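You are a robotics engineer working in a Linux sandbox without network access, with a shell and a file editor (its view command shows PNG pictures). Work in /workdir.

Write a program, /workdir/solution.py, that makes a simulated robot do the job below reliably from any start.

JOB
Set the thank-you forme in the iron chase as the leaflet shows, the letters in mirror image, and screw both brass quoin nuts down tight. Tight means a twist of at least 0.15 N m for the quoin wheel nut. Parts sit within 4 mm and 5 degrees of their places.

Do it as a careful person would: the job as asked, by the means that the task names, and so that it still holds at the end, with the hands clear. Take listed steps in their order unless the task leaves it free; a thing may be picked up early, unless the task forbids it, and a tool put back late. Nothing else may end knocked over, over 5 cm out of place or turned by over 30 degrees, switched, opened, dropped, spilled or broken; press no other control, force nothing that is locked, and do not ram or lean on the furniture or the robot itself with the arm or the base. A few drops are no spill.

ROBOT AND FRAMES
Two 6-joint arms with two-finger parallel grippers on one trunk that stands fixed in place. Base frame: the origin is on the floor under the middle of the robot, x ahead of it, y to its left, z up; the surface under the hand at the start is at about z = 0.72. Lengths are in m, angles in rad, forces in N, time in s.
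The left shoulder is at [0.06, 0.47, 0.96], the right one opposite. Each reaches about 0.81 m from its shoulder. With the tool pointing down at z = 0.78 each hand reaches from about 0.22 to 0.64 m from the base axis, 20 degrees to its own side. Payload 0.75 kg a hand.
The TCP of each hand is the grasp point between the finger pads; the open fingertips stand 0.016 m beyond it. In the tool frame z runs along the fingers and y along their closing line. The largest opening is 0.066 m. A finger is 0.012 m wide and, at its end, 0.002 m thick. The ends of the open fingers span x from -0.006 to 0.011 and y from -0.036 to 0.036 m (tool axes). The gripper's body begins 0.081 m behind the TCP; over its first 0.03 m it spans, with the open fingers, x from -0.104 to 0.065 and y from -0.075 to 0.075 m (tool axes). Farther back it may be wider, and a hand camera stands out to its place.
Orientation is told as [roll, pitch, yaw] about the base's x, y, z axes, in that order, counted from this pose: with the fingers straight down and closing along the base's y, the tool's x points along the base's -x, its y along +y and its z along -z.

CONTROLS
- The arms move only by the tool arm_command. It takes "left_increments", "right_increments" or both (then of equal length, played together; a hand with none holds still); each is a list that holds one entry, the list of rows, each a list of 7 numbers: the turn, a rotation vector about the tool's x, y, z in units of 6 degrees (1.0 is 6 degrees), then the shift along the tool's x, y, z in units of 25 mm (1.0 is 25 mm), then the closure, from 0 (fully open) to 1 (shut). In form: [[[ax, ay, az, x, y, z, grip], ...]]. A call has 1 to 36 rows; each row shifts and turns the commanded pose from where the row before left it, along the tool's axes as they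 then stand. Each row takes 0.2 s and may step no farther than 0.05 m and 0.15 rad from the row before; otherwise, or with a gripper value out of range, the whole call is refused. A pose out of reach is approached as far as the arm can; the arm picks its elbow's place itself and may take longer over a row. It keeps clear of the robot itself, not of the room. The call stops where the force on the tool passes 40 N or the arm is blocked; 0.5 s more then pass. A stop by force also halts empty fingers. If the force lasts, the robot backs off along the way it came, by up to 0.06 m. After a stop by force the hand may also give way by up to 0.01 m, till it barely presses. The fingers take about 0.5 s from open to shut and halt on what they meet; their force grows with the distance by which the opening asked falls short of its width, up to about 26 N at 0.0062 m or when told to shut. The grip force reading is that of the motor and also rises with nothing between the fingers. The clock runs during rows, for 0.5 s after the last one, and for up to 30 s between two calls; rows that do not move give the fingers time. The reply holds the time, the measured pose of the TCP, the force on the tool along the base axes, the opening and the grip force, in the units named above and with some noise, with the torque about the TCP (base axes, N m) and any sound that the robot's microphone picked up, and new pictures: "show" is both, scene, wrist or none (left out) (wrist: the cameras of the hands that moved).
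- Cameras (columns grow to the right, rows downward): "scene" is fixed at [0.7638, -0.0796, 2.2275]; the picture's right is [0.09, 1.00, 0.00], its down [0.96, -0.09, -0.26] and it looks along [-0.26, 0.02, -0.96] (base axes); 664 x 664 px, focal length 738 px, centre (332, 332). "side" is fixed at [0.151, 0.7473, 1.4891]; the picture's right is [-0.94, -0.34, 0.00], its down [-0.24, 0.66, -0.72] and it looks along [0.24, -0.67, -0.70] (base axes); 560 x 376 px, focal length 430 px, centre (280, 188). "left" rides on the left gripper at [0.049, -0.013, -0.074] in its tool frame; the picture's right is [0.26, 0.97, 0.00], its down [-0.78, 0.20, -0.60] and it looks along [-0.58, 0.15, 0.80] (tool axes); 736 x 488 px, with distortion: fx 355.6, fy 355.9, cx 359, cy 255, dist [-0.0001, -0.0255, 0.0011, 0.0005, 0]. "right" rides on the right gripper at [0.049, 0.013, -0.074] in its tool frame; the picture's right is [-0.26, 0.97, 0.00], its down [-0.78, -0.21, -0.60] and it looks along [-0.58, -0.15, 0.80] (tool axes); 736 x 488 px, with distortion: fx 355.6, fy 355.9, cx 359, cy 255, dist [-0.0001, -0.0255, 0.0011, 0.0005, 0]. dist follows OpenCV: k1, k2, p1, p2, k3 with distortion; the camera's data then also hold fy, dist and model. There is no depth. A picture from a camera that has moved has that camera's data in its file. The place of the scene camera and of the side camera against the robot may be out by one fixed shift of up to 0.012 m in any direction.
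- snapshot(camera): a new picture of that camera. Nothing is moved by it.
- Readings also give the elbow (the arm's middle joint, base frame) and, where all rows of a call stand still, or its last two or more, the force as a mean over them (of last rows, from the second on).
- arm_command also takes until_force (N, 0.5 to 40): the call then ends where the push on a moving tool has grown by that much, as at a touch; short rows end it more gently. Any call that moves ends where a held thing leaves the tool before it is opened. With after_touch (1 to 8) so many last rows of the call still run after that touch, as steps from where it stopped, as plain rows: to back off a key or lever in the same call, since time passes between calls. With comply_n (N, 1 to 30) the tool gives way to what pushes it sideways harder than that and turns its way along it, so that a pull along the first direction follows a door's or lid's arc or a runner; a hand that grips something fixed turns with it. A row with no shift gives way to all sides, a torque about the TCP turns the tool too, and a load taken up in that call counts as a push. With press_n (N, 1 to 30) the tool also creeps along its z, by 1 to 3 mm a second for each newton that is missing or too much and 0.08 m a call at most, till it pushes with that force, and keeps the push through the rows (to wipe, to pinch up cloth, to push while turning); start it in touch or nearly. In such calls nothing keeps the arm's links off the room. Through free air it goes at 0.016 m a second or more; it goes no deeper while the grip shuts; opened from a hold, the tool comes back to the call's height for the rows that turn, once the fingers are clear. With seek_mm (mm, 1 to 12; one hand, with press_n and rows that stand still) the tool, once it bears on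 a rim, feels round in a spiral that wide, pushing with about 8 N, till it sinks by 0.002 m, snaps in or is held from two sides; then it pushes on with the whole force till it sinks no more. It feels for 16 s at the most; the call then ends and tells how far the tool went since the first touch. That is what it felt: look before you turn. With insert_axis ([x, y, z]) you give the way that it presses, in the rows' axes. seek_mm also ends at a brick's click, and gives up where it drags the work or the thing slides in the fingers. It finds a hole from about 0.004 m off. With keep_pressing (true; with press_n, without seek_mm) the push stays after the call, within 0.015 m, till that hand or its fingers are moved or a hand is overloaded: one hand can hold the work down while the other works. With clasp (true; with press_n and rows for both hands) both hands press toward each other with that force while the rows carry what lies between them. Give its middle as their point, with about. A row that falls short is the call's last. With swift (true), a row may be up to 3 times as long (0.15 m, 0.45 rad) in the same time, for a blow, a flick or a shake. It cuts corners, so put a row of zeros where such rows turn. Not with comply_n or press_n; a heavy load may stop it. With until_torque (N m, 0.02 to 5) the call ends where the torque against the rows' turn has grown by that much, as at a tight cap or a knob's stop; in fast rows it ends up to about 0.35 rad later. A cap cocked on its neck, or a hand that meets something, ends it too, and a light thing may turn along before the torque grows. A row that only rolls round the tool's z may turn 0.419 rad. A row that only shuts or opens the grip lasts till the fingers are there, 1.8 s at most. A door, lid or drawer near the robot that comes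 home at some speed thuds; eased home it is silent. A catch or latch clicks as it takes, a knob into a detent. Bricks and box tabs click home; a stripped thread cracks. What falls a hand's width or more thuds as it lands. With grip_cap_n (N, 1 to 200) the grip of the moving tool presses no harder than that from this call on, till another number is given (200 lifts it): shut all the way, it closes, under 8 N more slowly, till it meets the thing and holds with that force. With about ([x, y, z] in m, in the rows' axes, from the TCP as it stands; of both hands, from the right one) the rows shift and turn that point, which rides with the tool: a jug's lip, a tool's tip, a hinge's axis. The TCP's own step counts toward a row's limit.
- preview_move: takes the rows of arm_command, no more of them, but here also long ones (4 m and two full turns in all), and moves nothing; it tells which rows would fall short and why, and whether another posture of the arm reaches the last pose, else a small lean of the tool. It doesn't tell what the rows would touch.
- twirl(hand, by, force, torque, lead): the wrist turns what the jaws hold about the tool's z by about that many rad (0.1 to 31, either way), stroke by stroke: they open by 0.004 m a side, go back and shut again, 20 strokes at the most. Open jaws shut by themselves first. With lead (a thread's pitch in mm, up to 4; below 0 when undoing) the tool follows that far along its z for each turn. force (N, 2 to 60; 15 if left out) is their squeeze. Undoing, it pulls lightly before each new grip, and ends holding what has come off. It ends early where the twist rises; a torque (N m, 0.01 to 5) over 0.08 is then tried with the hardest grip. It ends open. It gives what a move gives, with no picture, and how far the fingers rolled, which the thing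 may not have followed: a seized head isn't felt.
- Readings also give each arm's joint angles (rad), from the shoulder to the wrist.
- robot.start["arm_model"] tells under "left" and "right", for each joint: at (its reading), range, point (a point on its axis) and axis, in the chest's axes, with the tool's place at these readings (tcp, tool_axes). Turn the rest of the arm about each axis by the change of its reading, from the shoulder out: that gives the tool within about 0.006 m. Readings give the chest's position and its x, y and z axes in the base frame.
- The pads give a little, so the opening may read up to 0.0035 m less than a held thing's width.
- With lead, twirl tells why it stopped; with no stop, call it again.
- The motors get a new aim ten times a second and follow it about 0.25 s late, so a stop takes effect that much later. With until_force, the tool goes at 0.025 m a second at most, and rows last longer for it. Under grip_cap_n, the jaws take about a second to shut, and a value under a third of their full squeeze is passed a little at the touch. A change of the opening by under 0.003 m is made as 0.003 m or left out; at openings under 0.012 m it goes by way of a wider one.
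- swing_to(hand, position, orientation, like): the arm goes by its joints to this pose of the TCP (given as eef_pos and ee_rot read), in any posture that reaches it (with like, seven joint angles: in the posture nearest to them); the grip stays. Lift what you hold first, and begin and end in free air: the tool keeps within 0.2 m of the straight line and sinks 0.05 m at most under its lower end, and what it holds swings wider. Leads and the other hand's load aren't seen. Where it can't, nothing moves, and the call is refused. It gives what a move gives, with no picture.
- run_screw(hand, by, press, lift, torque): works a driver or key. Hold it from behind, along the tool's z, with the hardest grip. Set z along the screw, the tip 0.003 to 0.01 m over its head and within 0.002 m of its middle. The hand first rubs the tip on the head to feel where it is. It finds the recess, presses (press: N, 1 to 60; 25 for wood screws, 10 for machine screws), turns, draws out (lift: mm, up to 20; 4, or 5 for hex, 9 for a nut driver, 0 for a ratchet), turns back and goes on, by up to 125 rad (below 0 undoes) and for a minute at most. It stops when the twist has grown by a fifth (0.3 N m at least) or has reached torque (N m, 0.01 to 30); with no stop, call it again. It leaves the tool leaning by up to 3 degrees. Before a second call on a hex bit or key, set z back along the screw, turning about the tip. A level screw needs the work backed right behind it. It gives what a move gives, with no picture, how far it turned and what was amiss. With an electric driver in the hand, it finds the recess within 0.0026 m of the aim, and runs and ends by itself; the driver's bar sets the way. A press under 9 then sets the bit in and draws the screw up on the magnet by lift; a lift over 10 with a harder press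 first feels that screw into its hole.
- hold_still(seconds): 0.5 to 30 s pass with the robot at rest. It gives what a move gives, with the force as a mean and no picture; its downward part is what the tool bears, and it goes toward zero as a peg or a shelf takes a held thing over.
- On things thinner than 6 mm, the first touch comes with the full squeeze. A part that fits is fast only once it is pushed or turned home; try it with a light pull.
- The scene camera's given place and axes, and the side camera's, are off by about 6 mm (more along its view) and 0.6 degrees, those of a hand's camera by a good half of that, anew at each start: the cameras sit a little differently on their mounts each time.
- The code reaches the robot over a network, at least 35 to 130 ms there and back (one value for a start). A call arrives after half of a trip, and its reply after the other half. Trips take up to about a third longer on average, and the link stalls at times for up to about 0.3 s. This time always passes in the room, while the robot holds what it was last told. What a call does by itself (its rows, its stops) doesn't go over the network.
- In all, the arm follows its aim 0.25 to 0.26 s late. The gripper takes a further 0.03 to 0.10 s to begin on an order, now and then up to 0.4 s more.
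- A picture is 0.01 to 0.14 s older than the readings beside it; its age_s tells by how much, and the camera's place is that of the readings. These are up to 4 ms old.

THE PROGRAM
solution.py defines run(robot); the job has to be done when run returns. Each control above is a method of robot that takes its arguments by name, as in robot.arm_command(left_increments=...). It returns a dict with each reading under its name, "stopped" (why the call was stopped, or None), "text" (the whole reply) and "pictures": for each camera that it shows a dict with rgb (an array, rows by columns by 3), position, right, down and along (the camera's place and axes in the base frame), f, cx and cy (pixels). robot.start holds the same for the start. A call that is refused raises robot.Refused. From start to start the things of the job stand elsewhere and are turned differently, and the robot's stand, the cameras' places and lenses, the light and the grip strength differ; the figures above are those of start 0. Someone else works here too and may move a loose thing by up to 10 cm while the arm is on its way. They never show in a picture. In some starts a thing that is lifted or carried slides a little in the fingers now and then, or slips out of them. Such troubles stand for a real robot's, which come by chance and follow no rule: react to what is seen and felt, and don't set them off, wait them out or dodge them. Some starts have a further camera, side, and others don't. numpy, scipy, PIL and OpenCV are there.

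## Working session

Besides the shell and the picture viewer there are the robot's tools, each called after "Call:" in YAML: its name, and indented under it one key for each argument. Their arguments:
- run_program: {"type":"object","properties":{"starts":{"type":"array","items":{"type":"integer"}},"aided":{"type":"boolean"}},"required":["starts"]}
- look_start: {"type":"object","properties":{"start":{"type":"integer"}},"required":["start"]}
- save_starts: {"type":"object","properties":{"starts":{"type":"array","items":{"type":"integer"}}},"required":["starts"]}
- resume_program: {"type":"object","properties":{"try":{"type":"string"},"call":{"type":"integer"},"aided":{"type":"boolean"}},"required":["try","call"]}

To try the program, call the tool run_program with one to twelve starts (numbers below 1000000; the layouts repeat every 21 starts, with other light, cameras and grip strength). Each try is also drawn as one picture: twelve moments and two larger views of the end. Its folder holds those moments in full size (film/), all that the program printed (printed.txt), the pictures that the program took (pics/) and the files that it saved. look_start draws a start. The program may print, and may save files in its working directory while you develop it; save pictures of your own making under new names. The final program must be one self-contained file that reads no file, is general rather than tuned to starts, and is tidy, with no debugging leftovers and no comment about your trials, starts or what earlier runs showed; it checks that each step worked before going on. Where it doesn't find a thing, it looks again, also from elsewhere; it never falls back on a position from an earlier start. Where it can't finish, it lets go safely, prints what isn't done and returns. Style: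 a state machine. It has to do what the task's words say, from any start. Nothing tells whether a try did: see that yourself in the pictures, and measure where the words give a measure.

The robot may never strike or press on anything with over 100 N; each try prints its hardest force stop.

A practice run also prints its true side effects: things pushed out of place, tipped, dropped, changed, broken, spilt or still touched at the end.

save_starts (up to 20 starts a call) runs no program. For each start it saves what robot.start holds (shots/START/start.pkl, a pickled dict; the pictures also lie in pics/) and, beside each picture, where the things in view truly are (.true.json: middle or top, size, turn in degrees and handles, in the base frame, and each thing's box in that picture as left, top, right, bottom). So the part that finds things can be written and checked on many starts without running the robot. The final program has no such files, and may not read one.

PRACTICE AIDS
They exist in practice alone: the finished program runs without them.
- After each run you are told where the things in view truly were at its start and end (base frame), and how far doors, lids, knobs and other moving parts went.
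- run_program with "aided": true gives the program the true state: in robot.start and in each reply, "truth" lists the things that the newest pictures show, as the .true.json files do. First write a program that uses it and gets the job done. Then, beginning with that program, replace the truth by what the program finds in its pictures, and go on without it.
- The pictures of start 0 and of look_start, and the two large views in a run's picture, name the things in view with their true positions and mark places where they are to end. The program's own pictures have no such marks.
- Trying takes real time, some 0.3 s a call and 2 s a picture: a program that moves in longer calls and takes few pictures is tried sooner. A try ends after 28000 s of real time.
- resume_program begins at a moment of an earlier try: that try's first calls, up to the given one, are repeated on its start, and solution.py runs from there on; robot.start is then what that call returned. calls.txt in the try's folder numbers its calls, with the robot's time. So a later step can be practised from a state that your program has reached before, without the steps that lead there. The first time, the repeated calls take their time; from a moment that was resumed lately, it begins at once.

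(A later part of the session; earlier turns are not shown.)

```bash
cd /workdir/src; wc -l *.py; cat 90_job.py
```

```text
   14 00_head.py
  101 10_geometry.py
   76 20_kinematics.py
  212 30_sight.py
  226 40_arm.py
  117 50_chase.py
  212 60_parts.py
   31 62_tracking.py
   26 65_leaflet.py
  113 70_room.py
   31 75_forme.py
  242 80_plans.py
   43 85_survey.py
  431 90_job.py
 1875 total
# ------------------------------------------------------------------ the job

PARKS = {"left": hand_pose(340, 517, 930, 0.17), "right": hand_pose(340, -517, 930, -0.17)}
# Views of the chase: the spot in it (for the left arm), the camera's distance, the hand's facing and the slant.
CHASE_VIEWS = [((0, 0), 330, 0.0, 0.2), ((0, 0), 270, 1.1, 0.3), ((-40, 40), 190, 2.0, 0.3), ((40, 40), 170, 0.6, 0.1),
               ((-40, -40), 170, -0.5, 0.2), ((0, 0), 270, -1.2, 0.3), ((-40, 40), 200, -2.1, 0.3)]
MOST_SETBACKS = 16
MOST_PUSHES = 10
MOST_STROKES = 70
TIGHT = 0.22


class Job:
    """The state machine. A state is a method that does one step, checks it and returns the next state."""

    def __init__(self, robot):
        self.robot, self.room = robot, Room()
        self.arms = [Arm(robot, side) for side in SHOULDERS]
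        self.to_do = forme()
        self.calibration = self.coverage = None
        self.thing = self.plan = None
        self.expected = []
        self.reviewed = False
        self.refusals = self.strokes = self.firm_strokes = 0

    @property
    def slot(self):
        return self.to_do[0]

    @property
    def goal(self):
        return self.room.chase @ self.slot.pose

    def run(self):
        state = self.prepare
        while state:
            state = self.step(state)
        if self.to_do:
            print("Not done:", ", ".join(slot.kind.name for slot in self.to_do))

    def step(self, state):
        try:
            return state()
        except (Setback, self.robot.Refused) as setback:
            print(f"{state.__name__}: {setback}")
            if not self.to_do or self.slot.setbacks > MOST_SETBACKS + 4:
                return None
            self.slot.setbacks += 1
            return self.recover

    # Moves and looks that several states share.

    def nearest_arm(self, point):
        return min(self.arms, key=lambda arm: length(point - SHOULDERS[arm.side]))

    def park(self, arm):
        if not arm.parked:
            arm.drift = np.eye(4)
            arm.follow(self.room.route(arm, PARKS[arm.side]))
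            arm.parked = True

    def travel(self, arm, pose, opening=None):
        """Takes an arm to a pose, with the other one out of its way."""
        for other in self.arms:
            if other is not arm:
                self.park(other)
        self.arm, arm.parked, arm.drift = arm, False, np.eye(4)
        if opening is not None:
            arm.asked_opening = opening
        arm.follow(self.room.route(arm, pose))

    def view_from_above(self, arm, sights, distance, facing=None, slant=0.0):
        pose = self.room.viewpoint(arm, sights, distance, facing, slant)
        if pose is None:
            return None
        self.travel(arm, pose, FULL_OPENING)
        return arm.look()

    def lift(self, height=HOVER):
        self.arm.glide(raised(self.arm.pose, height))

    def align(self, view):
        """Corrects the arm's pose, and the view's, by where the chase shows."""
        found = fit_pose([view], chase_shape, self.room.chase, [1, 1, 0.6, 0.003, 0.003, 0.003], (6, 5, 4),
                         self.room.boxes() + self.room.studs())
        if found.matched > 25 and found.share > 0.5 and length(found.values[:3]) < 2.5:
            correction = self.room.chase @ inverse(found.pose)
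            self.arm.drift, view.pose = correction @ self.arm.drift, correction @ view.pose

    def locate(self, view, reach):
        """Updates the present thing's pose from a view, and says whether it shows well enough."""
        found = max((find_near(view, Thing(self.thing.kind, pose), reach, self.room.obstacles(self.thing))
                     for pose in [self.thing.pose] + self.expected), key=lambda fitted: fitted.matched * fitted.share)
        sure = found.share > 0.55 and found.matched > 20 and found.doubt[:2].max() < 1.2
        if sure:
            self.thing.pose, self.expected = found.pose, []
        return sure

    def locate_in_chase(self):
        self.arm.grip(FULL_OPENING)
        view = self.arm.look()
        for facing in (0.0, 1.2, -1.2, None):
            if view:
                self.align(view)
                if self.locate(view, 12):
                    return
            if facing is not None:
                view = self.view_from_above(self.arm, self.thing.box.surface(50), 200, facing)
        self.lose()

    def lose(self):
        """Gives up what was known of the present thing, so that it is searched for."""
        self.room.forget(self.thing)
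        self.coverage = Coverage(origin(self.thing.pose), [self.room.leaflet])
        self.arm.load, self.expected = None, []
        raise Setback(f"the {self.thing.kind.name} is not where it was")

    def check_hold(self):
        self.thing.pose = self.arm.pose @ self.arm.in_hand
        if not -4.5 < self.arm.opening - self.plan.width < 2:
            self.lose()

    def look_at_load(self):
        """Finds how the thing sits in the fingers; gives the view with the thing blanked out."""
        arm = self.arm
        view = arm.look()
        self.check_hold()
        found = find_in_hand(view, arm)
        if found.share > 0.5 and found.matched > 15:
            arm.in_hand = inverse(arm.pose) @ found.pose
        view.hide(Box(arm.pose @ arm.in_hand, arm.load.kind.size).surface(50), 6)
        return view

    def hand_for(self, pose):
        return pose @ inverse(self.arm.in_hand)

    def let_go(self):
        arm = self.arm
        self.thing.pose = arm.pose @ arm.in_hand
        arm.grip(self.plan.width + RELEASE)
        arm.load = None
        self.lift()

    # The states.

    def prepare(self):
        """Parks the arms, finds the cameras on the hands, and the chase and the leaflet on the table."""
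        for arm in self.arms:
            arm.anchor()
            seen = arm.find_mount(self.robot.start["pictures"][arm.side])
            self.park(arm)
            if not seen:
                arm.find_mount(arm.picture())
        scene = View(self.robot.snapshot(camera="scene")["pictures"]["scene"])
        (chase, chase_score), (leaflet, leaflet_score) = find_chase(scene), find_leaflet(scene)
        if chase_score < 0.3:
            raise Setback("the chase is not in sight")
        self.room.chase, self.calibration = chase, Calibration(chase)
        if leaflet_score > 0.5:
            self.room.leaflet = leaflet_box(leaflet)
        return self.calibrate

    def calibrate(self):
        """Measures the chase and each arm's joint offsets."""
        room, calibration = self.room, self.calibration
        for arm in self.arms:
            if arm.errors.any():
                continue
            mirror = np.sign(SHOULDERS[arm.side][1])
            views = [self.view_from_above(arm, moved(room.chase, FRAME_BAND.points / 2 + (x, mirror * y, 0)),
                                          distance + 15 * self.slot.setbacks, mirror * facing, slant)
                     for (x, y), distance, facing, slant in CHASE_VIEWS]
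            if not calibration.add([view for view in views if view]):
                raise Setback("the views of the chase do not agree")
            chase = calibration.chase_at(calibration.values)
            room.leaflet.pose = shift(*origin(chase - room.chase)) @ room.leaflet.pose
            room.chase = chase
        self.calibration, self.coverage = None, Coverage(origin(room.chase), [room.bed(), room.leaflet])
        return self.survey

    def scan(self):
        coverage = self.coverage
        spots = coverage.next_spots(self.arm.side)
        view = self.view_from_above(self.nearest_arm(spots.mean(0)), spots, coverage.DISTANCES[coverage.round],
                                    coverage.FACINGS[coverage.round])
        if view:
            coverage.tick_off(self.room.spot(view)[0])

    def survey(self):
        """Looks over the whole table once."""
        self.scan()
        return self.choose if self.coverage.roughly_done() else self.survey

    def choose(self):
        """Takes up the next slot: with the part that is in it already, or with one from the table."""
        if not self.to_do or self.slot.setbacks > MOST_SETBACKS:
            return self.finish
        slot, self.strokes, self.firm_strokes = self.slot, 0, 0
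        if slot in self.room.placed:
            self.thing = self.room.placed[slot]
            return {QUOIN: self.check_quoin, NUT: self.screw}.get(slot.kind, self.nudge)
        if not self.reviewed and (slot.kind is QUOIN or slot.setbacks > 1):
            return self.review
        candidates = [thing for thing in self.room.loose if thing.kind is slot.kind]
        if not candidates:
            return self.search
        self.thing = max(candidates, key=lambda thing: thing.score)
        return self.inspect

    def search(self):
        """Looks at another patch of the table for a part that is missing."""
        if not self.coverage.unseen.any() and not self.coverage.next_round():
            return self.finish
        self.scan()
        return self.choose

    def inspect(self):
        """Makes sure from near by what the part is, how it lies and what lies round it."""
        thing = self.thing
        for facing in (None, 1.0):
            view = self.view_from_above(self.nearest_arm(origin(thing.pose)), thing.box.surface(50),
                                        200 + thing.kind.size[0] / 4, facing)
            found = [other for other in self.room.spot(view)[1] if other.kind is thing.kind] if view else []
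            if found:
                self.thing = min(found, key=lambda other: length(origin(other.pose - thing.pose)))
                return self.grasp
        self.lose()

    def grasp(self):
        thing = self.thing
        plan = self.plan = plan_transfer(self.room, self.arms, self.slot, thing)
        arm, thing.pose = plan.arm, plan.pose
        self.travel(arm, raised(thing.pose @ plan.rock @ plan.grip, HOVER), FULL_OPENING)
        found = find_near(arm.look(), thing, 7, self.room.obstacles(thing))
        if found.share < 0.5:
            raise Setback("the part does not show under the hand")
        hand = found.pose @ plan.rock @ plan.grip
        above = raised(hand, max(thing.kind.size[2] + 5 - tip_of(plan.grip)[2], 0))
        arm.asked_opening = plan.width + APPROACH
        arm.glide(above)
        arm.settle(above, 2.5)
        if not arm.descend(hand):
            raise Setback("the fingers do not get down beside the part")
        arm.settle(hand, 2, 2)
        arm.grip(0)
        arm.load, arm.in_hand = thing, centred(inverse(arm.pose) @ found.pose @ plan.rock, plan.grip)
        self.check_hold()
        self.room.forget(thing)
        self.lift()
        self.look_at_load()
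        self.refusals = 0
        return self.carry

    def carry(self):
        """Takes the load to its slot; or to a free spot, if it needs another grip or the slot keeps refusing it."""
        lay_aside = self.refusals >= (2 if self.slot.kind not in (QUOIN, NUT) else 4) or self.slot.setbacks > MOST_SETBACKS
        self.plan = plan_delivery(self.room, self.slot, self.plan, lay_aside)
        self.travel(self.arm, raised(self.hand_for(self.plan.target), HOVER - 6))
        self.check_hold()
        if self.plan.staged:
            self.reviewed &= not lay_aside
            return self.stage
        self.refusals += 1
        return {QUOIN: self.seat_quoin, NUT: self.start_nut}.get(self.slot.kind, self.set_down)

    def stage(self):
        """Lays the part on the table, to be taken again with another grip or by the other arm."""
        self.look_at_load()
        if not self.arm.descend(self.hand_for(raised(self.plan.target, -0.5))):
            self.room.taken.append(Box(self.plan.target, self.thing.kind.size))
            raise Setback("something lies on the spot")
        self.let_go()
        self.thing.pose, self.thing.score = self.plan.target, 1.0
        self.room.loose.append(self.thing)
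        return self.choose

    def line_up(self, height):
        """Brings the load this far over its set-down, by a fresh look at it and at the chase."""
        self.align(self.look_at_load())
        hand = raised(self.hand_for(self.plan.target), height)
        self.arm.glide(hand)
        self.arm.settle(hand, 1.5)

    def lower(self, height):
        """Lowers the load to this height over its set-down, and says whether it got there."""
        there = self.arm.descend(raised(self.hand_for(self.plan.target), height))
        self.check_hold()
        return there

    def leave_in_chase(self, pose):
        self.let_go()
        self.thing.pose = pose
        self.room.placed[self.slot] = self.thing
        return self.choose

    def set_down(self):
        """Lays the part on the chase's bed, near its slot."""
        self.line_up(25)
        if not self.lower(-0.5):
            raise Setback("the part does not get down to the bed")
        self.reviewed = False
        return self.leave_in_chase(level(*origin(self.thing.pose)[:2], BED, heading(self.thing.pose)))

    def nudge(self):
        """Pushes the part towards the far left corner, a stroke at a time, until it sits in its slot."""
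        thing, room = self.thing, self.room
        self.locate_in_chase()
        gaps = gaps_to(room.chase, thing, self.goal)
        for axis in np.argsort(-gaps):
            if gaps[axis] > self.slot.play + 0.15 * max(0, self.strokes - 4) and self.strokes < MOST_PUSHES:
                push = plan_push(room, self.arms, thing, self.goal, axis, min(4 + self.strokes, 9))
                if push:
                    self.push(push)
                    return self.nudge
        if gaps.max() > 3.5 and self.strokes == MOST_PUSHES:
            raise Setback("the part does not go into its slot")
        for slot, other in room.placed.items():
            if other is not thing and other.overlaps(thing):
                other.pose = room.chase @ slot.pose
        return self.next_slot

    def push(self, push):
        arm = push.arm
        self.strokes += 1
        self.travel(arm, raised(push.start, 24), push.opening)
        arm.settle(raised(push.start, 24), 2.5)
        if arm.descend(push.start):
            arm.glide(push.end, 2.5, free=False)
            self.expected = [push.outcome]
            back = origin(push.start - push.end)
            arm.glide(shift(*back * min(1, 11 / length(back))) @ push.end, free=False)
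        self.lift()

    def review(self):
        """Looks the forme over; every part that is not at home in its slot is taken up again."""
        room, astray = self.room, []
        sights = moved(room.chase, FRAME_BAND.points * 0.8)
        view = self.view_from_above(self.nearest_arm(origin(room.chase)), sights, 240)
        if view:
            self.align(view)
            for slot, self.thing in room.placed.items():
                if slot.kind not in (QUOIN, NUT):
                    self.expected = [room.chase @ slot.pose]
                    if not self.locate(view, 4) or gaps_to(room.chase, self.thing, room.chase @ slot.pose).max() > slot.play:
                        astray.append(slot)
        self.to_do, self.expected, self.reviewed = astray + self.to_do, [], True
        return self.choose

    def seat_quoin(self):
        """Lowers the quoin over its stud as far as the fingers can follow, and lets it drop home."""
        self.line_up(18)
        if not self.lower(8):
            raise Setback("the quoin does not go over its stud")
        if not self.lower(-1):
            raise Setback("the quoin does not go in beside the forme")
        return self.leave_in_chase(self.goal)

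    def check_quoin(self):
        self.locate_in_chase()
        return self.next_slot

    def start_nut(self):
        """Stands the nut on its stud and turns it on, so far that a light pull does not lift it."""
        arm, seat = self.arm, self.goal
        self.line_up(8)
        self.lower(0)
        turns = seat @ turn(2, -np.linspace(0, NUT_START, 10)) @ inverse(seat)
        arm.follow(turns @ self.hand_for(self.plan.target), free=False)
        turned_on = arm.pose
        arm.glide(raised(turned_on, 7), free=False)
        if arm.height_over(turned_on) > 3.5:
            raise Setback("the nut does not take the thread")
        arm.glide(turned_on, free=False)
        return self.leave_in_chase(raised(seat, 8))

    def screw(self):
        """Gives the nut one stroke, until it is down on the quoin and has twice held against the twist."""
        nut, seat = self.thing, self.goal
        arm, hands = plan_stroke(self.room, self.arms, nut, seat)
        self.travel(arm, raised(hands[0], origin(nut.pose - seat)[2] + 9), NUT_OPENING)
        view = arm.look()
        self.align(view)
        found = find_on_stud(view, seat)
        if found.share < 0.6 or found.matched < 15:
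            self.lose()
        nut.pose, height = found.pose, origin(found.pose - seat)[2]
        if self.firm_strokes >= 2 and height < 1.5:
            self.lift()
            return self.next_slot
        if self.strokes >= MOST_STROKES:
            raise Setback("the nut does not go down")
        self.strokes += 1
        hands = raised(hands, max(0, height - 1))
        arm.descend(hands[0])
        arm.settle(hands[0], 2.5)
        if arm.miss(hands[0]) < 4:
            arm.grip(0)
            if abs(arm.opening - NUT.size[1]) < 3.5:
                arm.follow(hands, free=False)
                self.firm_strokes = self.firm_strokes + 1 if arm.torque > TIGHT else 0
            arm.grip(NUT_OPENING)
        return self.screw

    def next_slot(self):
        self.to_do.pop(0)
        return self.choose

    def recover(self):
        """Gets the hand clear after a setback and goes on from what it holds."""
        arm = self.arm
        if not arm.load:
            arm.grip(min(arm.opening + RELEASE, FULL_OPENING))
        self.lift(max(0, TABLE + 55 - tip_of(arm.pose)[2]))
        arm.anchor()
        if self.coverage is None:
            if self.slot.setbacks > MOST_SETBACKS:
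                return self.finish
            return self.calibrate if self.calibration else self.prepare
        if arm.load:
            self.check_hold()
            return self.carry
        return self.choose

    def finish(self):
        for arm in self.arms:
            self.park(arm)


def run(robot):
    Job(robot).run()
```

```bash
kill -- -5047; cd /workdir; grep -n "screw\|start_nut\|recover\|does not\|not where" tmp/mock19/log.txt | head -60; grep -n -m1 "start_nut" tmp/mock19/log.txt
```

```text
107:#133 t272 cpu65 start_nut nut
116:#141 t284 cpu65 screw nut
123:#147 t297 cpu66 screw nut
129:#153 t312 cpu66 screw nut
135:#159 t326 cpu67 screw nut
141:#165 t341 cpu68 screw nut
147:#171 t356 cpu68 screw nut
153:#177 t371 cpu69 screw nut
159:#183 t386 cpu70 screw nut
165:#189 t400 cpu71 screw nut
171:#195 t415 cpu72 screw nut
177:#201 t430 cpu72 screw nut
183:#207 t445 cpu73 screw nut
189:#213 t460 cpu74 screw nut
195:#219 t474 cpu74 screw nut
201:#225 t489 cpu75 screw nut
207:#231 t504 cpu76 screw nut
213:#237 t519 cpu77 screw nut
219:#243 t534 cpu77 screw nut
225:#249 t548 cpu78 screw nut
231:#255 t563 cpu79 screw nut
237:#261 t578 cpu79 screw nut
243:#267 t593 cpu80 screw nut
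249:#273 t608 cpu81 screw nut
255:#279 t622 cpu81 screw nut
261:#285 t637 cpu82 screw nut
267:#291 t652 cpu83 screw nut
273:#297 t667 cpu83 screw nut
302:#326 t734 cpu88 start_nut nut
311:#334 t746 cpu88 screw nut
318:#340 t759 cpu88 screw nut
324:#346 t775 cpu89 screw nut
330:#352 t790 cpu90 screw nut
336:#358 t806 cpu91 screw nut
342:#364 t821 cpu91 screw nut
348:#370 t836 cpu92 screw nut
354:#376 t852 cpu93 screw nut
360:#382 t867 cpu93 screw nut
366:#388 t883 cpu94 screw nut
372:#394 t898 cpu95 screw nut
378:#400 t913 cpu96 screw nut
384:#406 t929 cpu96 screw nut
390:#412 t944 cpu97 screw nut
396:#418 t960 cpu98 screw nut
402:#424 t975 cpu98 screw nut
408:#430 t990 cpu99 screw nut
414:#436 t1006 cpu100 screw nut
420:#442 t1021 cpu101 screw nut
426:#448 t1037 cpu101 screw nut
432:#454 t1052 cpu102 screw nut
438:#460 t1067 cpu103 screw nut
444:#466 t1083 cpu104 screw nut
450:#472 t1098 cpu104 screw nut
456:#478 t1114 cpu105 screw nut
462:#484 t1129 cpu106 screw nut
468:#490 t1144 cpu107 screw nut
474:#496 t1160 cpu107 screw nut
480:#502 t1175 cpu108 screw nut
486:#508 t1191 cpu109 screw nut
492:#514 t1206 cpu109 screw nut
107:#133 t272 cpu65 start_nut nut
```

```bash
cd /workdir/src; cat 00_head.py 10_geometry.py 20_kinematics.py 40_arm.py
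```

```text
"""Sets the thank-you forme in the chase and screws both quoin nuts down.

Lengths are in mm, angles in rad, poses are 4 x 4 matrices in the base frame.
A part's frame lies in the middle of its underside, with x along its length.
The chase's frame lies in the middle of its bed, x away from the robot.
"""
import itertools
from dataclasses import dataclass, replace

import cv2
import numpy as np
from scipy import ndimage
from scipy.optimize import least_squares
from scipy.spatial.transform import Rotation
# ---------------------------------------------------------------- geometry

def turn(axis, angle):
    """Rotation about axis 0, 1 or 2; the angle may be an array."""
    angle = np.asarray(angle, float)
    out = np.tile(np.eye(4), angle.shape + (1, 1))
    i, j = (axis + 1) % 3, (axis + 2) % 3
    out[..., i, i] = out[..., j, j] = np.cos(angle)
    out[..., j, i] = np.sin(angle)
    out[..., i, j] = -np.sin(angle)
    return out


def shift(x, y, z):
    """Translation; the lengths may be arrays."""
    offset = np.stack(np.broadcast_arrays(x, y, z), -1)
    out = np.tile(np.eye(4), offset.shape[:-1] + (1, 1))
    out[..., :3, 3] = offset
    return out


def level(x, y, z, yaw):
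    return shift(x, y, z) @ turn(2, yaw)


def frame(rotation, position):
    out = np.eye(4)
    out[:3, :3], out[:3, 3] = rotation, position
    return out


def twist(vector):
    """Pose from a translation and a rotation vector."""
    return frame(Rotation.from_rotvec(vector[3:]).as_matrix(), vector[:3])


def untwist(pose):
    return np.r_[pose[:3, 3], Rotation.from_matrix(pose[:3, :3]).as_rotvec()]


def inverse(pose):
    return np.linalg.inv(pose)


def moved(pose, points):
    return points @ np.swapaxes(pose[..., :3, :3], -1, -2) + pose[..., None, :3, 3]


def origin(pose):
    return pose[..., :3, 3]


def heading(pose):
    return np.arctan2(-pose[..., 0, 1], pose[..., 1, 1])


def wrap(angle, period=2 * np.pi):
    return (angle + period / 2) % period - period / 2


def length(vectors):
    return np.linalg.norm(vectors, axis=-1)


def grid(*axes):
    """All combinations of the axes' values, one array for each axis."""
    return [a.ravel() for a in np.meshgrid(*axes, indexing="ij")]


def span(reach, step):
    """Values from -reach to reach that include zero."""
    return np.arange(-round(reach / step), round(reach / step) + 1) * float(step)


@dataclass
class Box:
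    """A box that stands on the origin of its pose."""
    pose: np.ndarray
    size: tuple

    def local(self, points):
        return moved(inverse(self.pose), points) - [0, 0, self.size[2] / 2]

    def distance(self, points):
        beyond = np.abs(self.local(points)) - np.array(self.size) / 2
        return length(np.maximum(beyond, 0)) + np.minimum(beyond.max(-1), 0)

    def crossed(self, eye, points):
        """Where the lines from the eye to the points enter the box: 0 at the eye, 1 at the point."""
        start = self.local(eye[None])
        way = self.local(points) - start + 1e-9
        half = np.sign(way) * self.size / 2
        enter, leave = ((-half - start) / way).max(-1), ((half - start) / way).min(-1)
        return np.where((enter < leave) & (leave > 0), enter, np.inf)

    def surface(self, step):
        """Points on the box's edges."""
        ticks = [np.linspace(-s / 2, s / 2, int(s / step) + 2) for s in self.size]
        points = np.stack(grid(*ticks), -1)
        on_faces = np.isclose(np.abs(points), np.array(self.size) / 2).sum(1)
        return moved(self.pose, points[on_faces >= 2] + [0, 0, self.size[2] / 2])
# -------------------------------------------------------------- kinematics

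SHOULDERS = {"left": np.array([60.0, 470.0, 960.0]), "right": np.array([60.0, -470.0, 960.0])}
UPPER_ARM = (59.55, 300.0)
FOREARM = 300.0
HAND = 199.7
JOINT_LOW = np.array([-3.054, -1.815, 0.38, -3.054, 0.2, -3.054])
JOINT_HIGH = np.array([3.054, 1.2217, 3.106, 3.054, 2.199, 3.054])
DOWN = turn(1, np.pi)
FULL_OPENING = 66.0
TIP = np.array([3.2, 0.0, 16.25])


def forward(side, joints):
    """Pose of the tool for the joint angles."""
    q = np.moveaxis(np.asarray(joints), -1, 0)
    return (shift(*SHOULDERS[side]) @ turn(2, q[0]) @ turn(1, q[1]) @ shift(UPPER_ARM[0], 0, UPPER_ARM[1])
            @ turn(1, q[2] - np.pi / 2) @ shift(FOREARM, 0, 0) @ turn(0, q[3]) @ turn(1, q[4])
            @ turn(0, q[5]) @ shift(HAND, 0, 0) @ turn(1, np.pi / 2))


def wrist_of(side, pose):
    return origin(pose) - HAND * pose[..., :3, 2] - SHOULDERS[side]


def backward(side, pose):
    """Joint angles for a tool pose, elbow up; out of reach, the elbow comes out straight."""
    wrist = wrist_of(side, pose)
    upper, crook, far = np.hypot(*UPPER_ARM), np.arctan2(*UPPER_ARM), length(wrist)
    waist = np.arctan2(wrist[..., 1], wrist[..., 0])
    shoulder = (np.arccos(wrist[..., 2] / far) - crook
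                - np.arccos(np.clip((upper ** 2 + far ** 2 - FOREARM ** 2) / (2 * upper * far), -1, 1)))
    elbow = np.pi + crook - np.arccos(np.clip((upper ** 2 + FOREARM ** 2 - far ** 2) / (2 * upper * FOREARM), -1, 1))
    rest = turn(1, np.pi / 2 - shoulder - elbow) @ turn(2, -waist) @ pose @ turn(1, -np.pi / 2)
    return np.stack([waist, shoulder, elbow, np.arctan2(rest[..., 1, 0], -rest[..., 2, 0]),
                     np.arccos(np.clip(rest[..., 0, 0], -1, 1)), np.arctan2(rest[..., 0, 1], rest[..., 0, 2])], -1)


def slack_of(joints):
    """How far the joints stay from their limits."""
    return np.minimum(joints - JOINT_LOW, JOINT_HIGH - joints).min(-1)


def hand_pose(x, y, z, yaw, lean=0.0, roll=0.0):
    """Tool pose with the fingertips at a point, pointing down but for a lean towards yaw and a roll about it."""
    return level(x, y, z, yaw) @ turn(1, -np.asarray(lean)) @ turn(0, roll) @ DOWN @ shift(*-TIP)


def tip_of(pose):
    return origin(pose @ shift(*TIP))


def raised(pose, height):
    return shift(0, 0, height) @ pose


def sweep(side, start, end, steps, bulge=0.0):
    """Poses from start to end with the wrist on an arc about the shoulder and the hand turning about the vertical."""
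    keys = []
    for pose in (start, end):
        wrist = wrist_of(side, pose)
        waist = np.arctan2(wrist[1], wrist[0])
        roll, pitch, yaw = Rotation.from_matrix((pose @ DOWN)[:3, :3]).as_euler("xyz")
        keys.append(np.array([waist, length(wrist[:2]), tip_of(pose)[2], wrap(yaw - waist), pitch, roll]))
    waist, radius, height, yaw, pitch, roll = (keys[0] + np.outer(steps, keys[1] - keys[0])).T
    x, y, _ = SHOULDERS[side]
    radius += bulge * np.sin(np.pi * steps)
    poses = (level(x + radius * np.cos(waist), y + radius * np.sin(waist), 0, waist + yaw)
             @ turn(1, pitch) @ turn(0, roll) @ DOWN @ shift(0, 0, HAND))
    return raised(poses, height - tip_of(poses)[:, 2])


def straight(start, end, steps):
    """Poses from start to end with the tool on a straight line."""
    change = untwist(inverse(start) @ end)
    return np.array([start @ twist(change * step) for step in steps])
# -------------------------------------------------------------------- arms

CAMERA_MOUNTS = {"left": twist([49.22, -12.87, -73.51, -0.5439, -0.4184, 1.2644]),
                 "right": twist([49.21, 12.86, -74.18, -0.4482, -0.5825, 1.7592])}
# By how much each joint trails its aim: a fixed part, and a part for each unit of weight on it.
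JOINT_SAG = np.array([[0.0, -5.4, 0.0, 0.0, 0.0, 0.0], [0.0, 6.3, 8.0, 26.0, 26.0, 0.0]]) / 1000
JOINT_FRICTION = np.array([[2.2, 1.1, 2.0, 2.5, 3.5, 2.8], [0.0, 5.7, 6.0, 0.0, 0.0, 0.0]]) / 1000
ROW_TURN, ROW_SHIFT, ROWS_PER_CALL = np.radians(6), 25.0, 36
JOINT_MARGIN = 0.035
HOVER = 40.0


def finger_section(back):
    """A finger's cross section this far behind its end: x from and to, y from and to beyond half the opening."""
    return -1.7 - 0.36 * back, 8.1 + 0.2 * back, 0.0, 2.3 + 0.43 * back


def both_fingers(points, opening):
    points = np.asarray(points) + [0, opening / 2, 0]
    return [points, points * [1, -1, 1]]


def finger_outline(opening):
    """The edges of both fingers that a hand's camera sees against the table."""
    lines = [((6.6, 0, 16.25), (-0.2, 0, 16.25), (0, -1, 1), 5), ((-2.7, 0.28, 13.44), (-22.9, 5.85, -42.8), (0, -1, 0), 14),
             ((8.5, 3.18, 14.07), (16.1, 19.44, -23.6), (0, 1, 1), 12)]
    points = np.concatenate([np.linspace(start, end, count) for start, end, _, count in lines])
    along = np.concatenate([np.tile(np.subtract(end, start), (count, 1)) for start, end, _, count in lines])
    outward = np.concatenate([np.tile(way, (count, 1)) for _, _, way, count in lines])
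    return Outline(np.concatenate(both_fingers(points, opening)), np.concatenate(both_fingers(along, 0)) / 10,
                   np.concatenate(both_fingers(outward, 0)), np.tile(BRIGHT, (2 * len(points), 1)),
                   np.zeros(2 * len(points), bool))


def finger_hulls(opening):
    taper = [(8.1, 0, 16.3), (-1.7, 0, 16.3), (8.1, 2.3, 16.3), (-1.7, 2.3, 16.3), (-30.4, 7.9, -64), (-30.4, 30, -64),
             (24.3, 7.9, -64), (21.1, 30, -48)]
    knuckle = [(24 * np.cos(a), y, 24 * np.sin(a) - 62) for a in np.linspace(0, 2, 8) for y in (6, 27)]
    return both_fingers(taper, opening) + both_fingers(knuckle, opening)


def finger_points(opening, backs=(0, 2, 4, 6.5, 9, 12, 15, 18, 22, 27, 35, 45)):
    """Points on both fingers, in the tool's frame."""
    points = []
    for back in backs:
        x0, x1, y0, y1 = finger_section(back)
        points += [(x, y, TIP[2] - back) for x in np.linspace(x0, x1, 4) for y in (y0, y1)]
        points += [(x, y1 / 2, TIP[2] - back) for x in (x0, x1)]
    return np.concatenate(both_fingers(points, opening))


BODY_POINTS = np.concatenate([Box(shift(0, 0, -111), (76, 150, 30)).surface(30),
                              Box(shift(-66, 0, -121), (84, 56, 40)).surface(30),
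                              Box(shift(49, 0, -100), (44, 70, 32)).surface(35),
                              Box(shift(0, 0, -60), (60, 120, 22)).surface(30),
                              Box(shift(0, 0, -220), (90, 90, 100)).surface(50)])


def eased(start, end, speed):
    """Steps from 0 to 1 for a move between two poses at about speed mm a row, slow at both ends."""
    change = untwist(inverse(start) @ end)
    count = int(max(length(change[:3]) / speed, length(change[3:]) / 0.11)) + 2
    steps = np.arange(1, count + 1) / count
    return steps - 0.5 * np.sin(2 * np.pi * steps) / (2 * np.pi)


def weight_on(joints):
    """How hard the arm's own weight bears on each joint."""
    def height(q):
        elbow = (UPPER_ARM[1] * np.cos(q[..., 1]) - UPPER_ARM[0] * np.sin(q[..., 1])) / FOREARM
        return 2 * elbow + np.cos(q[..., 1] + q[..., 2]) + 0.3 * forward("left", q)[..., 2, 2]

    return (height(joints[..., None, :] + 1e-4 * np.eye(6)) - height(joints)[..., None]) / 1e-4


class Setback(Exception):
    """A step did not work out."""


class Arm:
    """One arm. Its poses are true ones: the readings, corrected by what its camera has shown.

    The errors hold in every posture; the drift is what is left of them just where the arm is.
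    """

    def __init__(self, robot, side):
        self.robot, self.side = robot, side
        self.errors, self.drift = np.zeros(8), np.eye(4)
        self.mount = CAMERA_MOUNTS[side]
        self.trim = np.zeros((2, 6))
        self.read(robot.start)
        self.aim, self.asked_opening = self.reading, self.opening
        self.blank = None
        self.load, self.in_hand = None, None
        self.parked = False

    def read(self, reply):
        self.reply = reply
        rotation = Rotation.from_euler("xyz", reply[self.side + "_ee_rot"]).as_matrix() @ DOWN[:3, :3]
        self.reading = frame(rotation, np.array(reply[self.side + "_eef_pos"]) * 1000)
        self.joints = backward(self.side, self.reading)
        self.opening = reply[self.side + "_grip_width"] * 1000
        self.torque = -np.dot(reply[self.side + "_ft_torque"], self.reading[:3, 2])

    @property
    def pose(self):
        return self.drift @ forward(self.side, self.joints + self.errors[:6])

    def joints_for(self, poses):
        return backward(self.side, inverse(self.drift) @ poses) - self.errors[:6]

    def camera(self, joints, errors):
        """The camera's pose for errors in the six joints and in its own tilt about the fingertips."""
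        tilt = shift(*TIP) @ turn(0, errors[..., 6]) @ turn(1, errors[..., 7]) @ shift(*-TIP)
        return forward(self.side, joints + errors[..., :6]) @ tilt @ self.mount

    def slack(self, poses):
        return slack_of(self.joints_for(poses))

    def strain(self, poses, margin=JOINT_MARGIN):
        """What it costs to work in these poses: more where the arm is stretched and unsteady, endless out of reach."""
        joints = self.joints_for(poses)
        able = slack_of(joints) > margin
        able[able] = self.slack(raised(poses[able], HOVER)) > margin
        return np.where(able, 12 * np.maximum(0, 0.9 - joints[..., 2]) ** 2, np.inf)

    def lead(self, joints, ways):
        """How far the aims must lie beyond these joint angles, for joints that go up (1), down (-1) or stay (0)."""
        weight = weight_on(joints)
        return (JOINT_SAG[0] + JOINT_SAG[1] * weight + ways * (JOINT_FRICTION[0] + JOINT_FRICTION[1] * np.abs(weight))
                + self.trim.mean(0) + ways * (self.trim[1] - self.trim[0]) / 2)

    def anchor(self):
        """Makes the pose that the rows count from a known one."""
        aim = forward(self.side, self.joints + self.lead(self.joints, 0))
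        self.read(self.robot.swing_to(hand=self.side, position=(origin(aim) / 1000).tolist(),
                                      orientation=Rotation.from_matrix((aim @ DOWN)[:3, :3]).as_euler("xyz").tolist(),
                                      like=list(self.reply[self.side + "_joint angles"])))
        self.aim = aim

    def send(self, aims, **options):
        """Plays joint aims, one row each, with more rows wherever a step would be too long."""
        rows, last = [], backward(self.side, self.aim)
        for aim in np.clip(aims, JOINT_LOW + 0.002, JOINT_HIGH - 0.002):
            way = forward(self.side, np.linspace(last, aim, 5))
            steps = 4 * np.array([untwist(step) for step in inverse(way[:-1]) @ way[1:]])
            count = int(max(length(steps[:, :3]).max() / 45, length(steps[:, 3:]).max() / 0.14)) + 1
            for pose in forward(self.side, np.linspace(last, aim, count + 1)[1:]):
                step = untwist(inverse(self.aim) @ pose)
                rows.append([*(step[3:] / ROW_TURN).tolist(), *(step[:3] / ROW_SHIFT).tolist(),
                             float(np.clip(1 - self.asked_opening / FULL_OPENING, 0, 1))])
                self.aim = pose
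            last = aim
        for first in range(0, len(rows), ROWS_PER_CALL):
            final = first + ROWS_PER_CALL >= len(rows)
            self.read(self.robot.arm_command(**{self.side + "_increments": [rows[first:first + ROWS_PER_CALL]]},
                                             **(options if final else {})))
            if self.reply["stopped"]:
                self.aim = self.reading
                raise Setback(self.reply["stopped"])

    def stay(self, rows=1, **options):
        self.send(np.tile(backward(self.side, self.aim), (rows, 1)), **options)

    def follow(self, poses, free=True, rest=0, **options):
        """Runs along the poses, each joint's aim leading by its friction. Moves through free air trim that lead."""
        path = np.vstack([self.joints, self.joints_for(poses)])
        pace = np.diff(path, axis=0) * min(len(poses), 8)
        ways = np.sign(pace) * (np.abs(pace) > 0.0012)
        aims = np.vstack([path[0] + self.lead(path[0], ways[0]), path[1:] + self.lead(path[1:], ways)])
        self.send(np.vstack([aims] + [aims[-1]] * rest), **options)
        if free:
            left = np.clip(path[-1] - self.joints, -0.006, 0.006)
            self.trim = np.clip(self.trim + 0.3 * left * [ways[-1] < 0, ways[-1] > 0], -0.012, 0.012)

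    def glide(self, end, speed=10, **options):
        self.follow(straight(self.pose, end, eased(self.pose, end, speed)), **options)

    def miss(self, target):
        """How far the fingertips are from a pose, with its turn counted at 100 mm."""
        return max(length(tip_of(self.pose) - tip_of(target)), 100 * length(untwist(inverse(self.pose) @ target)[3:]))

    def settle(self, target, within, tries=3):
        for _ in range(tries):
            if self.miss(target) > within:
                self.follow(target[None])

    def height_over(self, target):
        return tip_of(self.pose)[2] - tip_of(target)[2]

    def descend(self, target):
        """Goes down to a pose, with a second push if need be, and says whether it got there."""
        self.glide(target, 4, free=False)
        if self.height_over(target) > 2:
            self.follow(raised(target, -1.5)[None], free=False)
        return self.height_over(target) < 3

    def grip(self, opening):
        self.asked_opening = opening
        self.stay(3)

    def picture(self):
        self.stay(show="wrist")
        return self.reply["pictures"][self.side]

    def view_of(self, picture):
        view = View(picture, self.drift @ self.camera(self.joints, self.errors))
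        view.arm, view.joints = self, self.joints
        for hull in finger_hulls(self.opening):
            view.hide(moved(self.pose, hull), 4)
        return view

    def look(self):
        return self.view_of(self.picture())

    def find_mount(self, picture):
        """Finds the camera's place on the hand from a picture of the open fingers."""
        nominal = CAMERA_MOUNTS[self.side]
        outline = finger_outline(self.opening).placed(inverse(nominal))
        found = fit_pose([View(picture, np.eye(4))], lambda eye: outline, np.eye(4),
                         [3, 3, 3, 0.003, 0.003, 0.003], (40, 30, 20, 12, 8, 5, 3, 3))
        if found.share > 0.75:
            self.mount = nominal @ inverse(found.pose)
        self.blank = self.view_of(picture)
        self.blank.pose = self.mount
        return found.share > 0.75
```

```bash
cd /workdir/src; cat 30_sight.py 50_chase.py 62_tracking.py 65_leaflet.py
```

```text
# ------------------------------------------------------------------- sight

BRIGHT = np.array([1.0, 1.0, 1.0]) / 3
YELLOW = np.array([0.0, 1.0, -1.0])
RED = np.array([1.0, -1.25, 0.25])
GREEN = np.array([0.0, 1.3, -0.5])


@dataclass
class Outline:
    """Points on edges; across each edge, going outward, the colour rises along contrast."""
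    points: np.ndarray
    along: np.ndarray
    outward: np.ndarray
    contrast: np.ndarray
    either_way: np.ndarray

    def __getitem__(self, keep):
        return Outline(*(field[keep] for field in vars(self).values()))

    def __add__(self, other):
        return Outline(*(np.concatenate(pair) for pair in zip(vars(self).values(), vars(other).values())))

    def placed(self, pose):
        rotation = pose[:3, :3].T
        return Outline(moved(pose, self.points), self.along @ rotation, self.outward @ rotation,
                       self.contrast, self.either_way)

    def faces(self, eye):
        return ((eye - self.points) * self.outward).sum(1) > 0

    def silhouette(self, eye, depth):
        """The outline of a prism with this top rim: its foot where the wall is in view."""
        return Outline(self.points - np.outer(self.faces(eye), [0, 0, depth]), self.along, self.outward,
                       self.contrast, self.either_way)


def rim(corners, z, step, contrast, either_way=False):
    """Outline of a level polygon, counter-clockwise about its inside."""
    corners = np.c_[corners, np.full(len(corners), z)]
    corners = corners[length(corners - np.roll(corners, 1, 0)) > 0]
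    points, along = [], []
    for start, end in zip(corners, np.roll(corners, -1, 0)):
        count = max(1, round(length(end - start) / step))
        points.append(start + np.outer((np.arange(count) + 0.5) / count, end - start))
        along.append(np.tile((end - start) / length(end - start), (count, 1)))
    points, along = np.concatenate(points), np.concatenate(along)
    return Outline(points, along, np.cross(along, [0, 0, 1]), np.tile(contrast, (len(points), 1)),
                   np.full(len(points), either_way))


def rectangle(long, wide):
    return np.array([[1, 1], [-1, 1], [-1, -1], [1, -1]]) * [long / 2, wide / 2]


def circle(diameter, count):
    angles = np.arange(count) * 2 * np.pi / count
    return np.c_[np.cos(angles), np.sin(angles)] * diameter / 2 / np.cos(np.pi / count)


class View:
    """A picture and the pose of its camera (right, down, along)."""

    def __init__(self, picture, pose=None):
        axes = np.array([picture["right"], picture["down"], picture["along"]]).T
        self.pose = frame(axes, np.array(picture["position"]) * 1000) if pose is None else pose
        self.rgb = cv2.GaussianBlur(picture["rgb"].astype(np.float32), (0, 0), 0.7)
        self.focal = np.array([picture["f"], picture.get("fy", picture["f"])])
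        self.centre = np.array([picture["cx"], picture["cy"]])
        self.distortion = picture.get("dist", np.zeros(5))
        self.free = np.zeros(self.rgb.shape[:2], np.uint8)
        self.free[3:-3, 3:-3] = 1

    @property
    def eye(self):
        return origin(self.pose)

    def project(self, points):
        local = (points - self.eye) @ self.pose[:3, :3]
        x, y = (local[..., i] / np.maximum(local[..., 2], 1.0) for i in (0, 1))
        k1, k2, p1, p2, k3 = self.distortion
        r2 = np.minimum(x * x + y * y, 2.0)
        gain = 1 + r2 * (k1 + r2 * (k2 + r2 * k3))
        bent = [x * gain + 2 * p1 * x * y + p2 * (r2 + 2 * x * x), y * gain + p1 * (r2 + 2 * y * y) + 2 * p2 * x * y]
        return np.clip(np.stack(bent, -1) * self.focal + self.centre, -9000, 9000)

    def rays(self, pixels):
        """Unit vectors through these pixels, in the camera's own frame."""
        plain = ((pixels - self.centre) / self.focal).reshape(-1, 1, 2)
        plain = cv2.undistortPoints(plain.astype(float), np.eye(3), np.array(self.distortion, float)).reshape(-1, 2)
        rays = np.c_[plain, np.ones(len(plain))]
        return (rays / length(rays)[:, None]).reshape(pixels.shape[:-1] + (3,))

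    def on_level(self, pixels, z):
        """The points at height z that show at these pixels."""
        rays = self.rays(pixels) @ self.pose[:3, :3].T
        return self.eye + rays * ((z - self.eye[2]) / np.minimum(rays[..., 2], -1e-3))[..., None]

    def segments(self):
        """The ends of the long straight edges in the picture."""
        grey = np.clip(20 * np.sqrt(self.rgb @ BRIGHT), 0, 255).astype(np.uint8)
        lines = cv2.createLineSegmentDetector().detect(grey)[0]
        ends = np.zeros((0, 2, 2)) if lines is None else lines.reshape(-1, 2, 2).astype(float)
        return ends[(length(ends[:, 0] - ends[:, 1]) > 30) & (self.sample(self.free, ends.mean(1)) > 0)]

    def hide(self, points, margin):
        """Blinds the view to the hull of these points."""
        hull = cv2.convexHull(np.round(self.project(points)).astype(np.int32))
        cv2.fillConvexPoly(self.free, hull, 0)
        cv2.polylines(self.free, [hull], True, 0, 2 * margin + 1)

    @staticmethod
    def sample(image, pixels):
        flat = pixels.reshape(-1, 2).astype(np.float32)
        rows = np.resize(flat, (len(flat) // 1024 + 1, 1024, 2))
        values = cv2.remap(image, rows, None, cv2.INTER_LINEAR).reshape((-1,) + image.shape[2:])
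        return values[:len(flat)].reshape(pixels.shape[:-1] + image.shape[2:])

    def colours(self, points):
        return self.sample(self.rgb, self.project(points))

    def sees(self, points, blockers=()):
        seen = self.sample(self.free, self.project(points)) > 0
        for box in blockers:
            seen &= box.crossed(self.eye, points) > 0.985
        return seen

    def normals(self, outline):
        """Where an outline lies in the picture, with its direction and its outward normal there."""
        pixels = self.project(outline.points)
        along = self.project(outline.points + 0.1 * outline.along) - pixels
        along /= length(along)[:, None] + 1e-12
        normal = along[:, ::-1] * [1, -1]
        outward = self.project(outline.points + 0.1 * outline.outward) - pixels
        return pixels, along, normal * np.sign((outward * normal).sum(1))[:, None]

    def edges(self, outline, reach):
        """For each point the strongest edge within reach (px): its pixel, its normal and whether it is clear."""
        pixels, along, normal = self.normals(outline)
        across = np.arange(-reach - 1, reach + 2)
        strips = (pixels[:, None, None] + across[:, None, None] * normal[:, None, None]
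                  + np.arange(-2, 3)[:, None] * along[:, None, None])
        profile = (self.sample(self.rgb, strips).mean(2) * outline.contrast[:, None]).sum(2)
        slope = profile[:, 2:] - profile[:, :-2]
        slope = np.where(outline.either_way[:, None], np.abs(slope), slope)
        slope *= self.sample(self.free, strips[:, 1:-1, 2])
        before, middle, after = slope[:, :-2], slope[:, 1:-1], slope[:, 2:]
        peaks = np.where((middle >= before) & (middle > after), middle, 0)
        best = (np.sqrt(np.maximum(peaks, 0)) * (1 - 0.5 * (across[2:-2] / reach) ** 2)).argmax(1)
        before, middle, after, peak = (a[np.arange(len(best)), best] for a in (before, middle, after, peaks))
        offset = across[2:-2][best] + np.clip(0.5 * (after - before) / (2 * middle - before - after + 1e-6), -1, 1)
        return pixels + offset[:, None] * normal, normal, peak > 2.5


@dataclass
class Fit:
    values: np.ndarray
    doubt: np.ndarray
    matched: int
    share: float
    pose: np.ndarray


def visible_outline(view, shape, pose, blockers=()):
    outline = shape(moved(inverse(pose), view.eye[None])[0])
    return outline[view.sees(moved(pose, outline.points), blockers)]


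def fit(views, shape, poses_of, spread, reaches, start=None, blockers=()):
    """Finds the values for which the shape, at poses_of(values) in the views, lies on their edges.

    The values are taken to lie about spread from zero. Edges are sought within each of the reaches (px) in turn.
    """
    spread = np.maximum(spread, 1e-6)
    values = np.zeros(len(spread)) if start is None else start
    prior = np.diag(1 / spread ** 2)

    def misses(trial):
        return np.concatenate([((view.project(moved(pose, points)) - pixels) * normal).sum(1)
                               for pose, (view, points, pixels, normal) in zip(poses_of(trial), matches)])

    for reach in reaches:
        matches, expected = [], 0
        for view, pose in zip(views, poses_of(values)):
            outline = visible_outline(view, shape, pose, blockers)
            pixels, normal, clear = view.edges(outline.placed(pose), reach)
            matches.append((view, outline.points[clear], pixels[clear], normal[clear]))
            expected += len(clear)
        errors = misses(values)
        slopes = np.array([(misses(values + nudge) - errors) / nudge.sum() for nudge in np.diag(spread / 1000)]).T
        for scale in (reach, reach / 1.5, reach / 2, reach / 3):
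            weighted = slopes.T / (1 + (errors / scale) ** 2) ** 2
            information = weighted @ slopes + prior
            step = -np.linalg.solve(information, weighted @ errors + prior @ values)
            values, errors = values + step, errors + slopes @ step
    matched = int((np.abs(errors) < reaches[-1] / 3).sum())
    return Fit(values, np.sqrt(np.diag(np.linalg.inv(information))), matched, matched / max(expected, 1),
               poses_of(values)[0])


def fit_pose(views, shape, guess, spread, reaches=(8, 5, 3, 3), blockers=()):
    """Fits a pose that lies within about spread of the guess, along and about the guess's own axes."""
    return fit(views, shape, lambda values: [guess @ twist(values)] * len(views), np.array(spread, float), reaches,
               blockers=blockers)


def edge_scores(view, outline, poses, aside):
    """How well an outline meets edges in the view at each of the poses, by the colours so far to its sides."""
    outside, inside = (view.project(moved(poses, outline.points + way * outline.outward)) for way in (aside, -aside))
    rise = ((view.sample(view.rgb, outside) - view.sample(view.rgb, inside)) * outline.contrast).sum(-1)
    rise = np.where(outline.either_way, np.abs(rise), rise)
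    return (np.tanh(rise / 20) * view.sample(view.free, outside) * view.sample(view.free, inside)).mean(-1)
# --------------------------------------------------------------- the chase

TABLE = 720.0
BED = 726.0
WALL = 14.0
INSIDE = (177.6, 204.2)
OUTSIDE = (209.6, 236.2)
PLATE = (226.0, 272.6)
FRAME_RIMS = rim(rectangle(*INSIDE)[::-1], WALL, 4, BRIGHT) + rim(rectangle(*OUTSIDE), WALL, 4, BRIGHT)
FRAME_BAND = rim(rectangle(*(np.add(INSIDE, OUTSIDE) / 2)), WALL, 10, BRIGHT)
STUDS = ((-75.1, 13.3), (0.0, -88.2))
STUD = (8.0, 8.0, 22.7)


def chase_shape(eye):
    """The chase's dark frame where it stands out against what lies behind it."""
    return FRAME_RIMS[~FRAME_RIMS.faces(eye)]


def frame_scores(view, poses):
    """How much the view looks like a dark frame at each of these poses, from 0 to 1."""
    samples = [view.project(moved(poses, FRAME_BAND.points + aside * FRAME_BAND.outward)) for aside in (0, 14, -22)]
    dark, outer, inner = (np.log(view.sample(view.rgb, pixels) @ BRIGHT + 8) for pixels in samples)
    free = np.prod([view.sample(view.free, pixels) for pixels in samples], 0)
    return (np.clip(np.minimum(outer, inner) - dark, -0.1, 0.3) * free).mean(1) / 0.3


def find_chase(view):
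    """The chase's rough pose from a view of the whole table, and how sure that is."""
    x, y = grid(500 + span(220, 5), span(300, 5))
    found = [(level(x, y, BED, yaw), frame_scores(view, level(x, y, BED, yaw))) for yaw in span(0.3, 0.06)]
    poses, scores = max(found, key=lambda pair: pair[1].max())
    return poses[scores.argmax()], scores.max()


class Calibration:
    """Finds the chase's pose and the arms' joint offsets from the hands' views of the chase."""
    CHASE_SPREAD = [25, 25, 0.02]
    ERROR_SPREAD = [0.016, 0.007, 0.007, 0.05, 0.05, 0.05, 0.004, 0.004]

    def __init__(self, rough):
        self.rough = rough
        self.spread = np.array(self.CHASE_SPREAD + 2 * self.ERROR_SPREAD)
        self.values = np.zeros(len(self.spread))
        self.views = []

    def chase_at(self, values):
        return self.rough @ level(values[..., 0], values[..., 1], 0, values[..., 2])

    @staticmethod
    def columns(arm):
        return slice(3, 11) if arm.side == "left" else slice(11, 19)

    def seen_at(self, view, values):
        """Where the chase would show in a view that was taken with other offsets."""
        camera = view.arm.camera(view.joints, values[..., self.columns(view.arm)])
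        return view.pose @ inverse(camera) @ self.chase_at(values)

    def square_up(self, views):
        """Offsets for which the straight edges round the chase run along its sides."""
        planes = []
        for view in views:
            ends = view.segments()
            near = np.abs(moved(inverse(self.rough), view.on_level(ends.mean(1), BED))[:, :2]) < np.add(OUTSIDE, 90) / 2
            rays = view.rays(ends[near.all(1)])
            planes.append(np.cross(rays[:, 0], rays[:, 1]))

        def misses(change):
            sides = [(inverse(view.pose) @ self.seen_at(view, self.values + change * self.spread))[:3, :2] for view in views]
            return np.concatenate([np.abs(plane @ side).min(1) / 0.002 for plane, side in zip(planes, sides)] + [change])

        change = np.zeros(len(self.values))
        for scale in (10, 4, 1.5):
            change = least_squares(misses, change, loss="cauchy", f_scale=scale, max_nfev=15).x
        return self.values + change * self.spread

    def slide(self, views, values):
        """The chase shifted to where the views show its frame best."""
        trials = np.tile(values, (31 * 31, 1))
        trials[:, :2] = np.stack(grid(span(45, 3), span(45, 3)), -1)
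        return trials[sum(frame_scores(view, self.seen_at(view, trials)) for view in views).argmax()]

    def refine(self, views, values):
        return fit(views, chase_shape, lambda trial: [self.seen_at(view, trial) for view in views],
                   self.spread, (16, 12, 9, 7, 5, 4, 4), values)

    def first_fit(self, views):
        """The best fit to these views alone, begun from several places."""
        guess, best = self.slide(views, self.square_up(views)), None
        for offset in sorted(itertools.product((0, -6, 6), repeat=2), key=length):
            found = self.refine(views, guess + np.r_[offset, np.zeros(len(guess) - 2)])
            best = found if best is None or found.share > best.share else best
            if best.share > 0.92:
                break
        return best

    def merged(self, views, values):
        """Values that come nearest to these for the new views and to the present ones for the earlier views."""
        wanted = ([(view, inverse(self.seen_at(view, values))) for view in views]
                  + [(view, inverse(self.seen_at(view, self.values))) for view in self.views])

        def misses(scaled):
            return np.concatenate([untwist(back @ self.seen_at(view, scaled * self.spread)) * [2, 2, 2, 200, 200, 200]
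                                   for view, back in wanted] + [scaled])

        return least_squares(misses, values / self.spread, max_nfev=15).x * self.spread

    def add(self, views):
        """Takes in one arm's views and says whether they agree with the chase's shape."""
        found = self.first_fit(views)
        if found.share < 0.8 or found.matched < 30 * len(views):
            return False
        self.values = self.refine(self.views + views, self.merged(views, found.values)).values
        self.views += views
        for view in self.views:
            view.arm.errors = self.values[self.columns(view.arm)]
        return True
def find_near(view, thing, reach, blockers):
    """Fits a thing that lies within reach of its last known pose."""
    kind = thing.kind
    outline = visible_outline(view, kind.shape, thing.pose, blockers)
    swing = reach / kind.size[0] * 1.5 * bool(kind.period)
    x, y, yaw = grid(span(reach, 1.2), span(reach, 1.2), span(swing, 2.5 / kind.size[0]))
    poses = thing.pose @ level(x, y, 0, yaw)
    scores = -0.002 * (np.hypot(x, y) + np.abs(yaw) * kind.size[0] / 2)
    if len(outline.points):
        scores += edge_scores(view, outline, poses, 1.0)
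    spread = [2, 2, 0.2, 0, 0, 3 / kind.size[0] * bool(kind.period)]
    return fit_pose([view], kind.shape, poses[scores.argmax()], spread, (7, 5, 4), blockers)


def find_in_hand(view, arm):
    """Fits the load, which may have slid and swung between the fingers."""
    tip, held = arm.pose @ shift(*TIP), shift(*-TIP) @ arm.in_hand
    return fit([view], lambda eye: arm.load.kind.shape(eye, whole=True), lambda values: [tip @ twist(values) @ held],
               np.array([2, 0.7, 1.2, 0.015, 0.04, 0.02]), (22, 15, 10, 7, 5, 4))


def centred(in_hand, grip):
    """A part's pose in the hand once the fingers have shut on it, which takes up any error across them."""
    error = untwist(in_hand @ grip)
    return twist(error * [1, 0, 1, 0, 1, 0]) @ inverse(grip)


def find_on_stud(view, seat):
    """Fits a nut that is somewhere on the stud over this seat."""
    return max((fit_pose([view], NUT.shape, raised(seat, height), [0.6, 0.6, 2, 0, 0, 0], (8, 5, 4))
                for height in (0, 3, 6, 9)), key=lambda found: found.matched)
# ------------------------------------------------------------- the leaflet

LEAFLET = (305.0, 420.0)
LEAFLET_LEAN = np.radians(30)
LEAFLET_FACE = turn(1, LEAFLET_LEAN - np.pi / 2)
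TILTED_PANEL = np.array([(48, 42), (-36, 54), (-48, -45), (38, -66)])
PANELS = [TILTED_PANEL + middle for middle in ((202, 140), (198, 5), (198, -130), (57, 140), (74, 4))]
PANELS.append(rectangle(105, 122) + (72, -137))
LEAFLET_PRINT = sum((rim(panel, 0, 20, BRIGHT) for panel in PANELS[1:]), rim(PANELS[0], 0, 20, BRIGHT)).placed(LEAFLET_FACE)


def find_leaflet(view):
    """The pose of the middle of the leaflet's foot, by its six dark pictures, and how sure that is."""
    def best(poses, aside):
        scores = edge_scores(view, LEAFLET_PRINT, poses, aside)
        return poses[scores.argmax()], scores.max()

    x, y = grid(700 + span(168, 12), span(480, 12))
    pose, _ = max((best(level(x, y, TABLE, yaw), 10) for yaw in span(0.56, 0.07)), key=lambda pair: pair[1])
    x, y, yaw = grid(span(14, 2), span(14, 2), span(0.07, 0.01))
    return best(pose @ level(x, y, 0, yaw), 4)


def leaflet_box(foot, width=LEAFLET[1] + 30):
    """The room that the leaflet and its stand take, with some to spare."""
    return Box(foot @ turn(1, LEAFLET_LEAN) @ shift(94, 0, -10), (200, width, LEAFLET[0] + 30))
```

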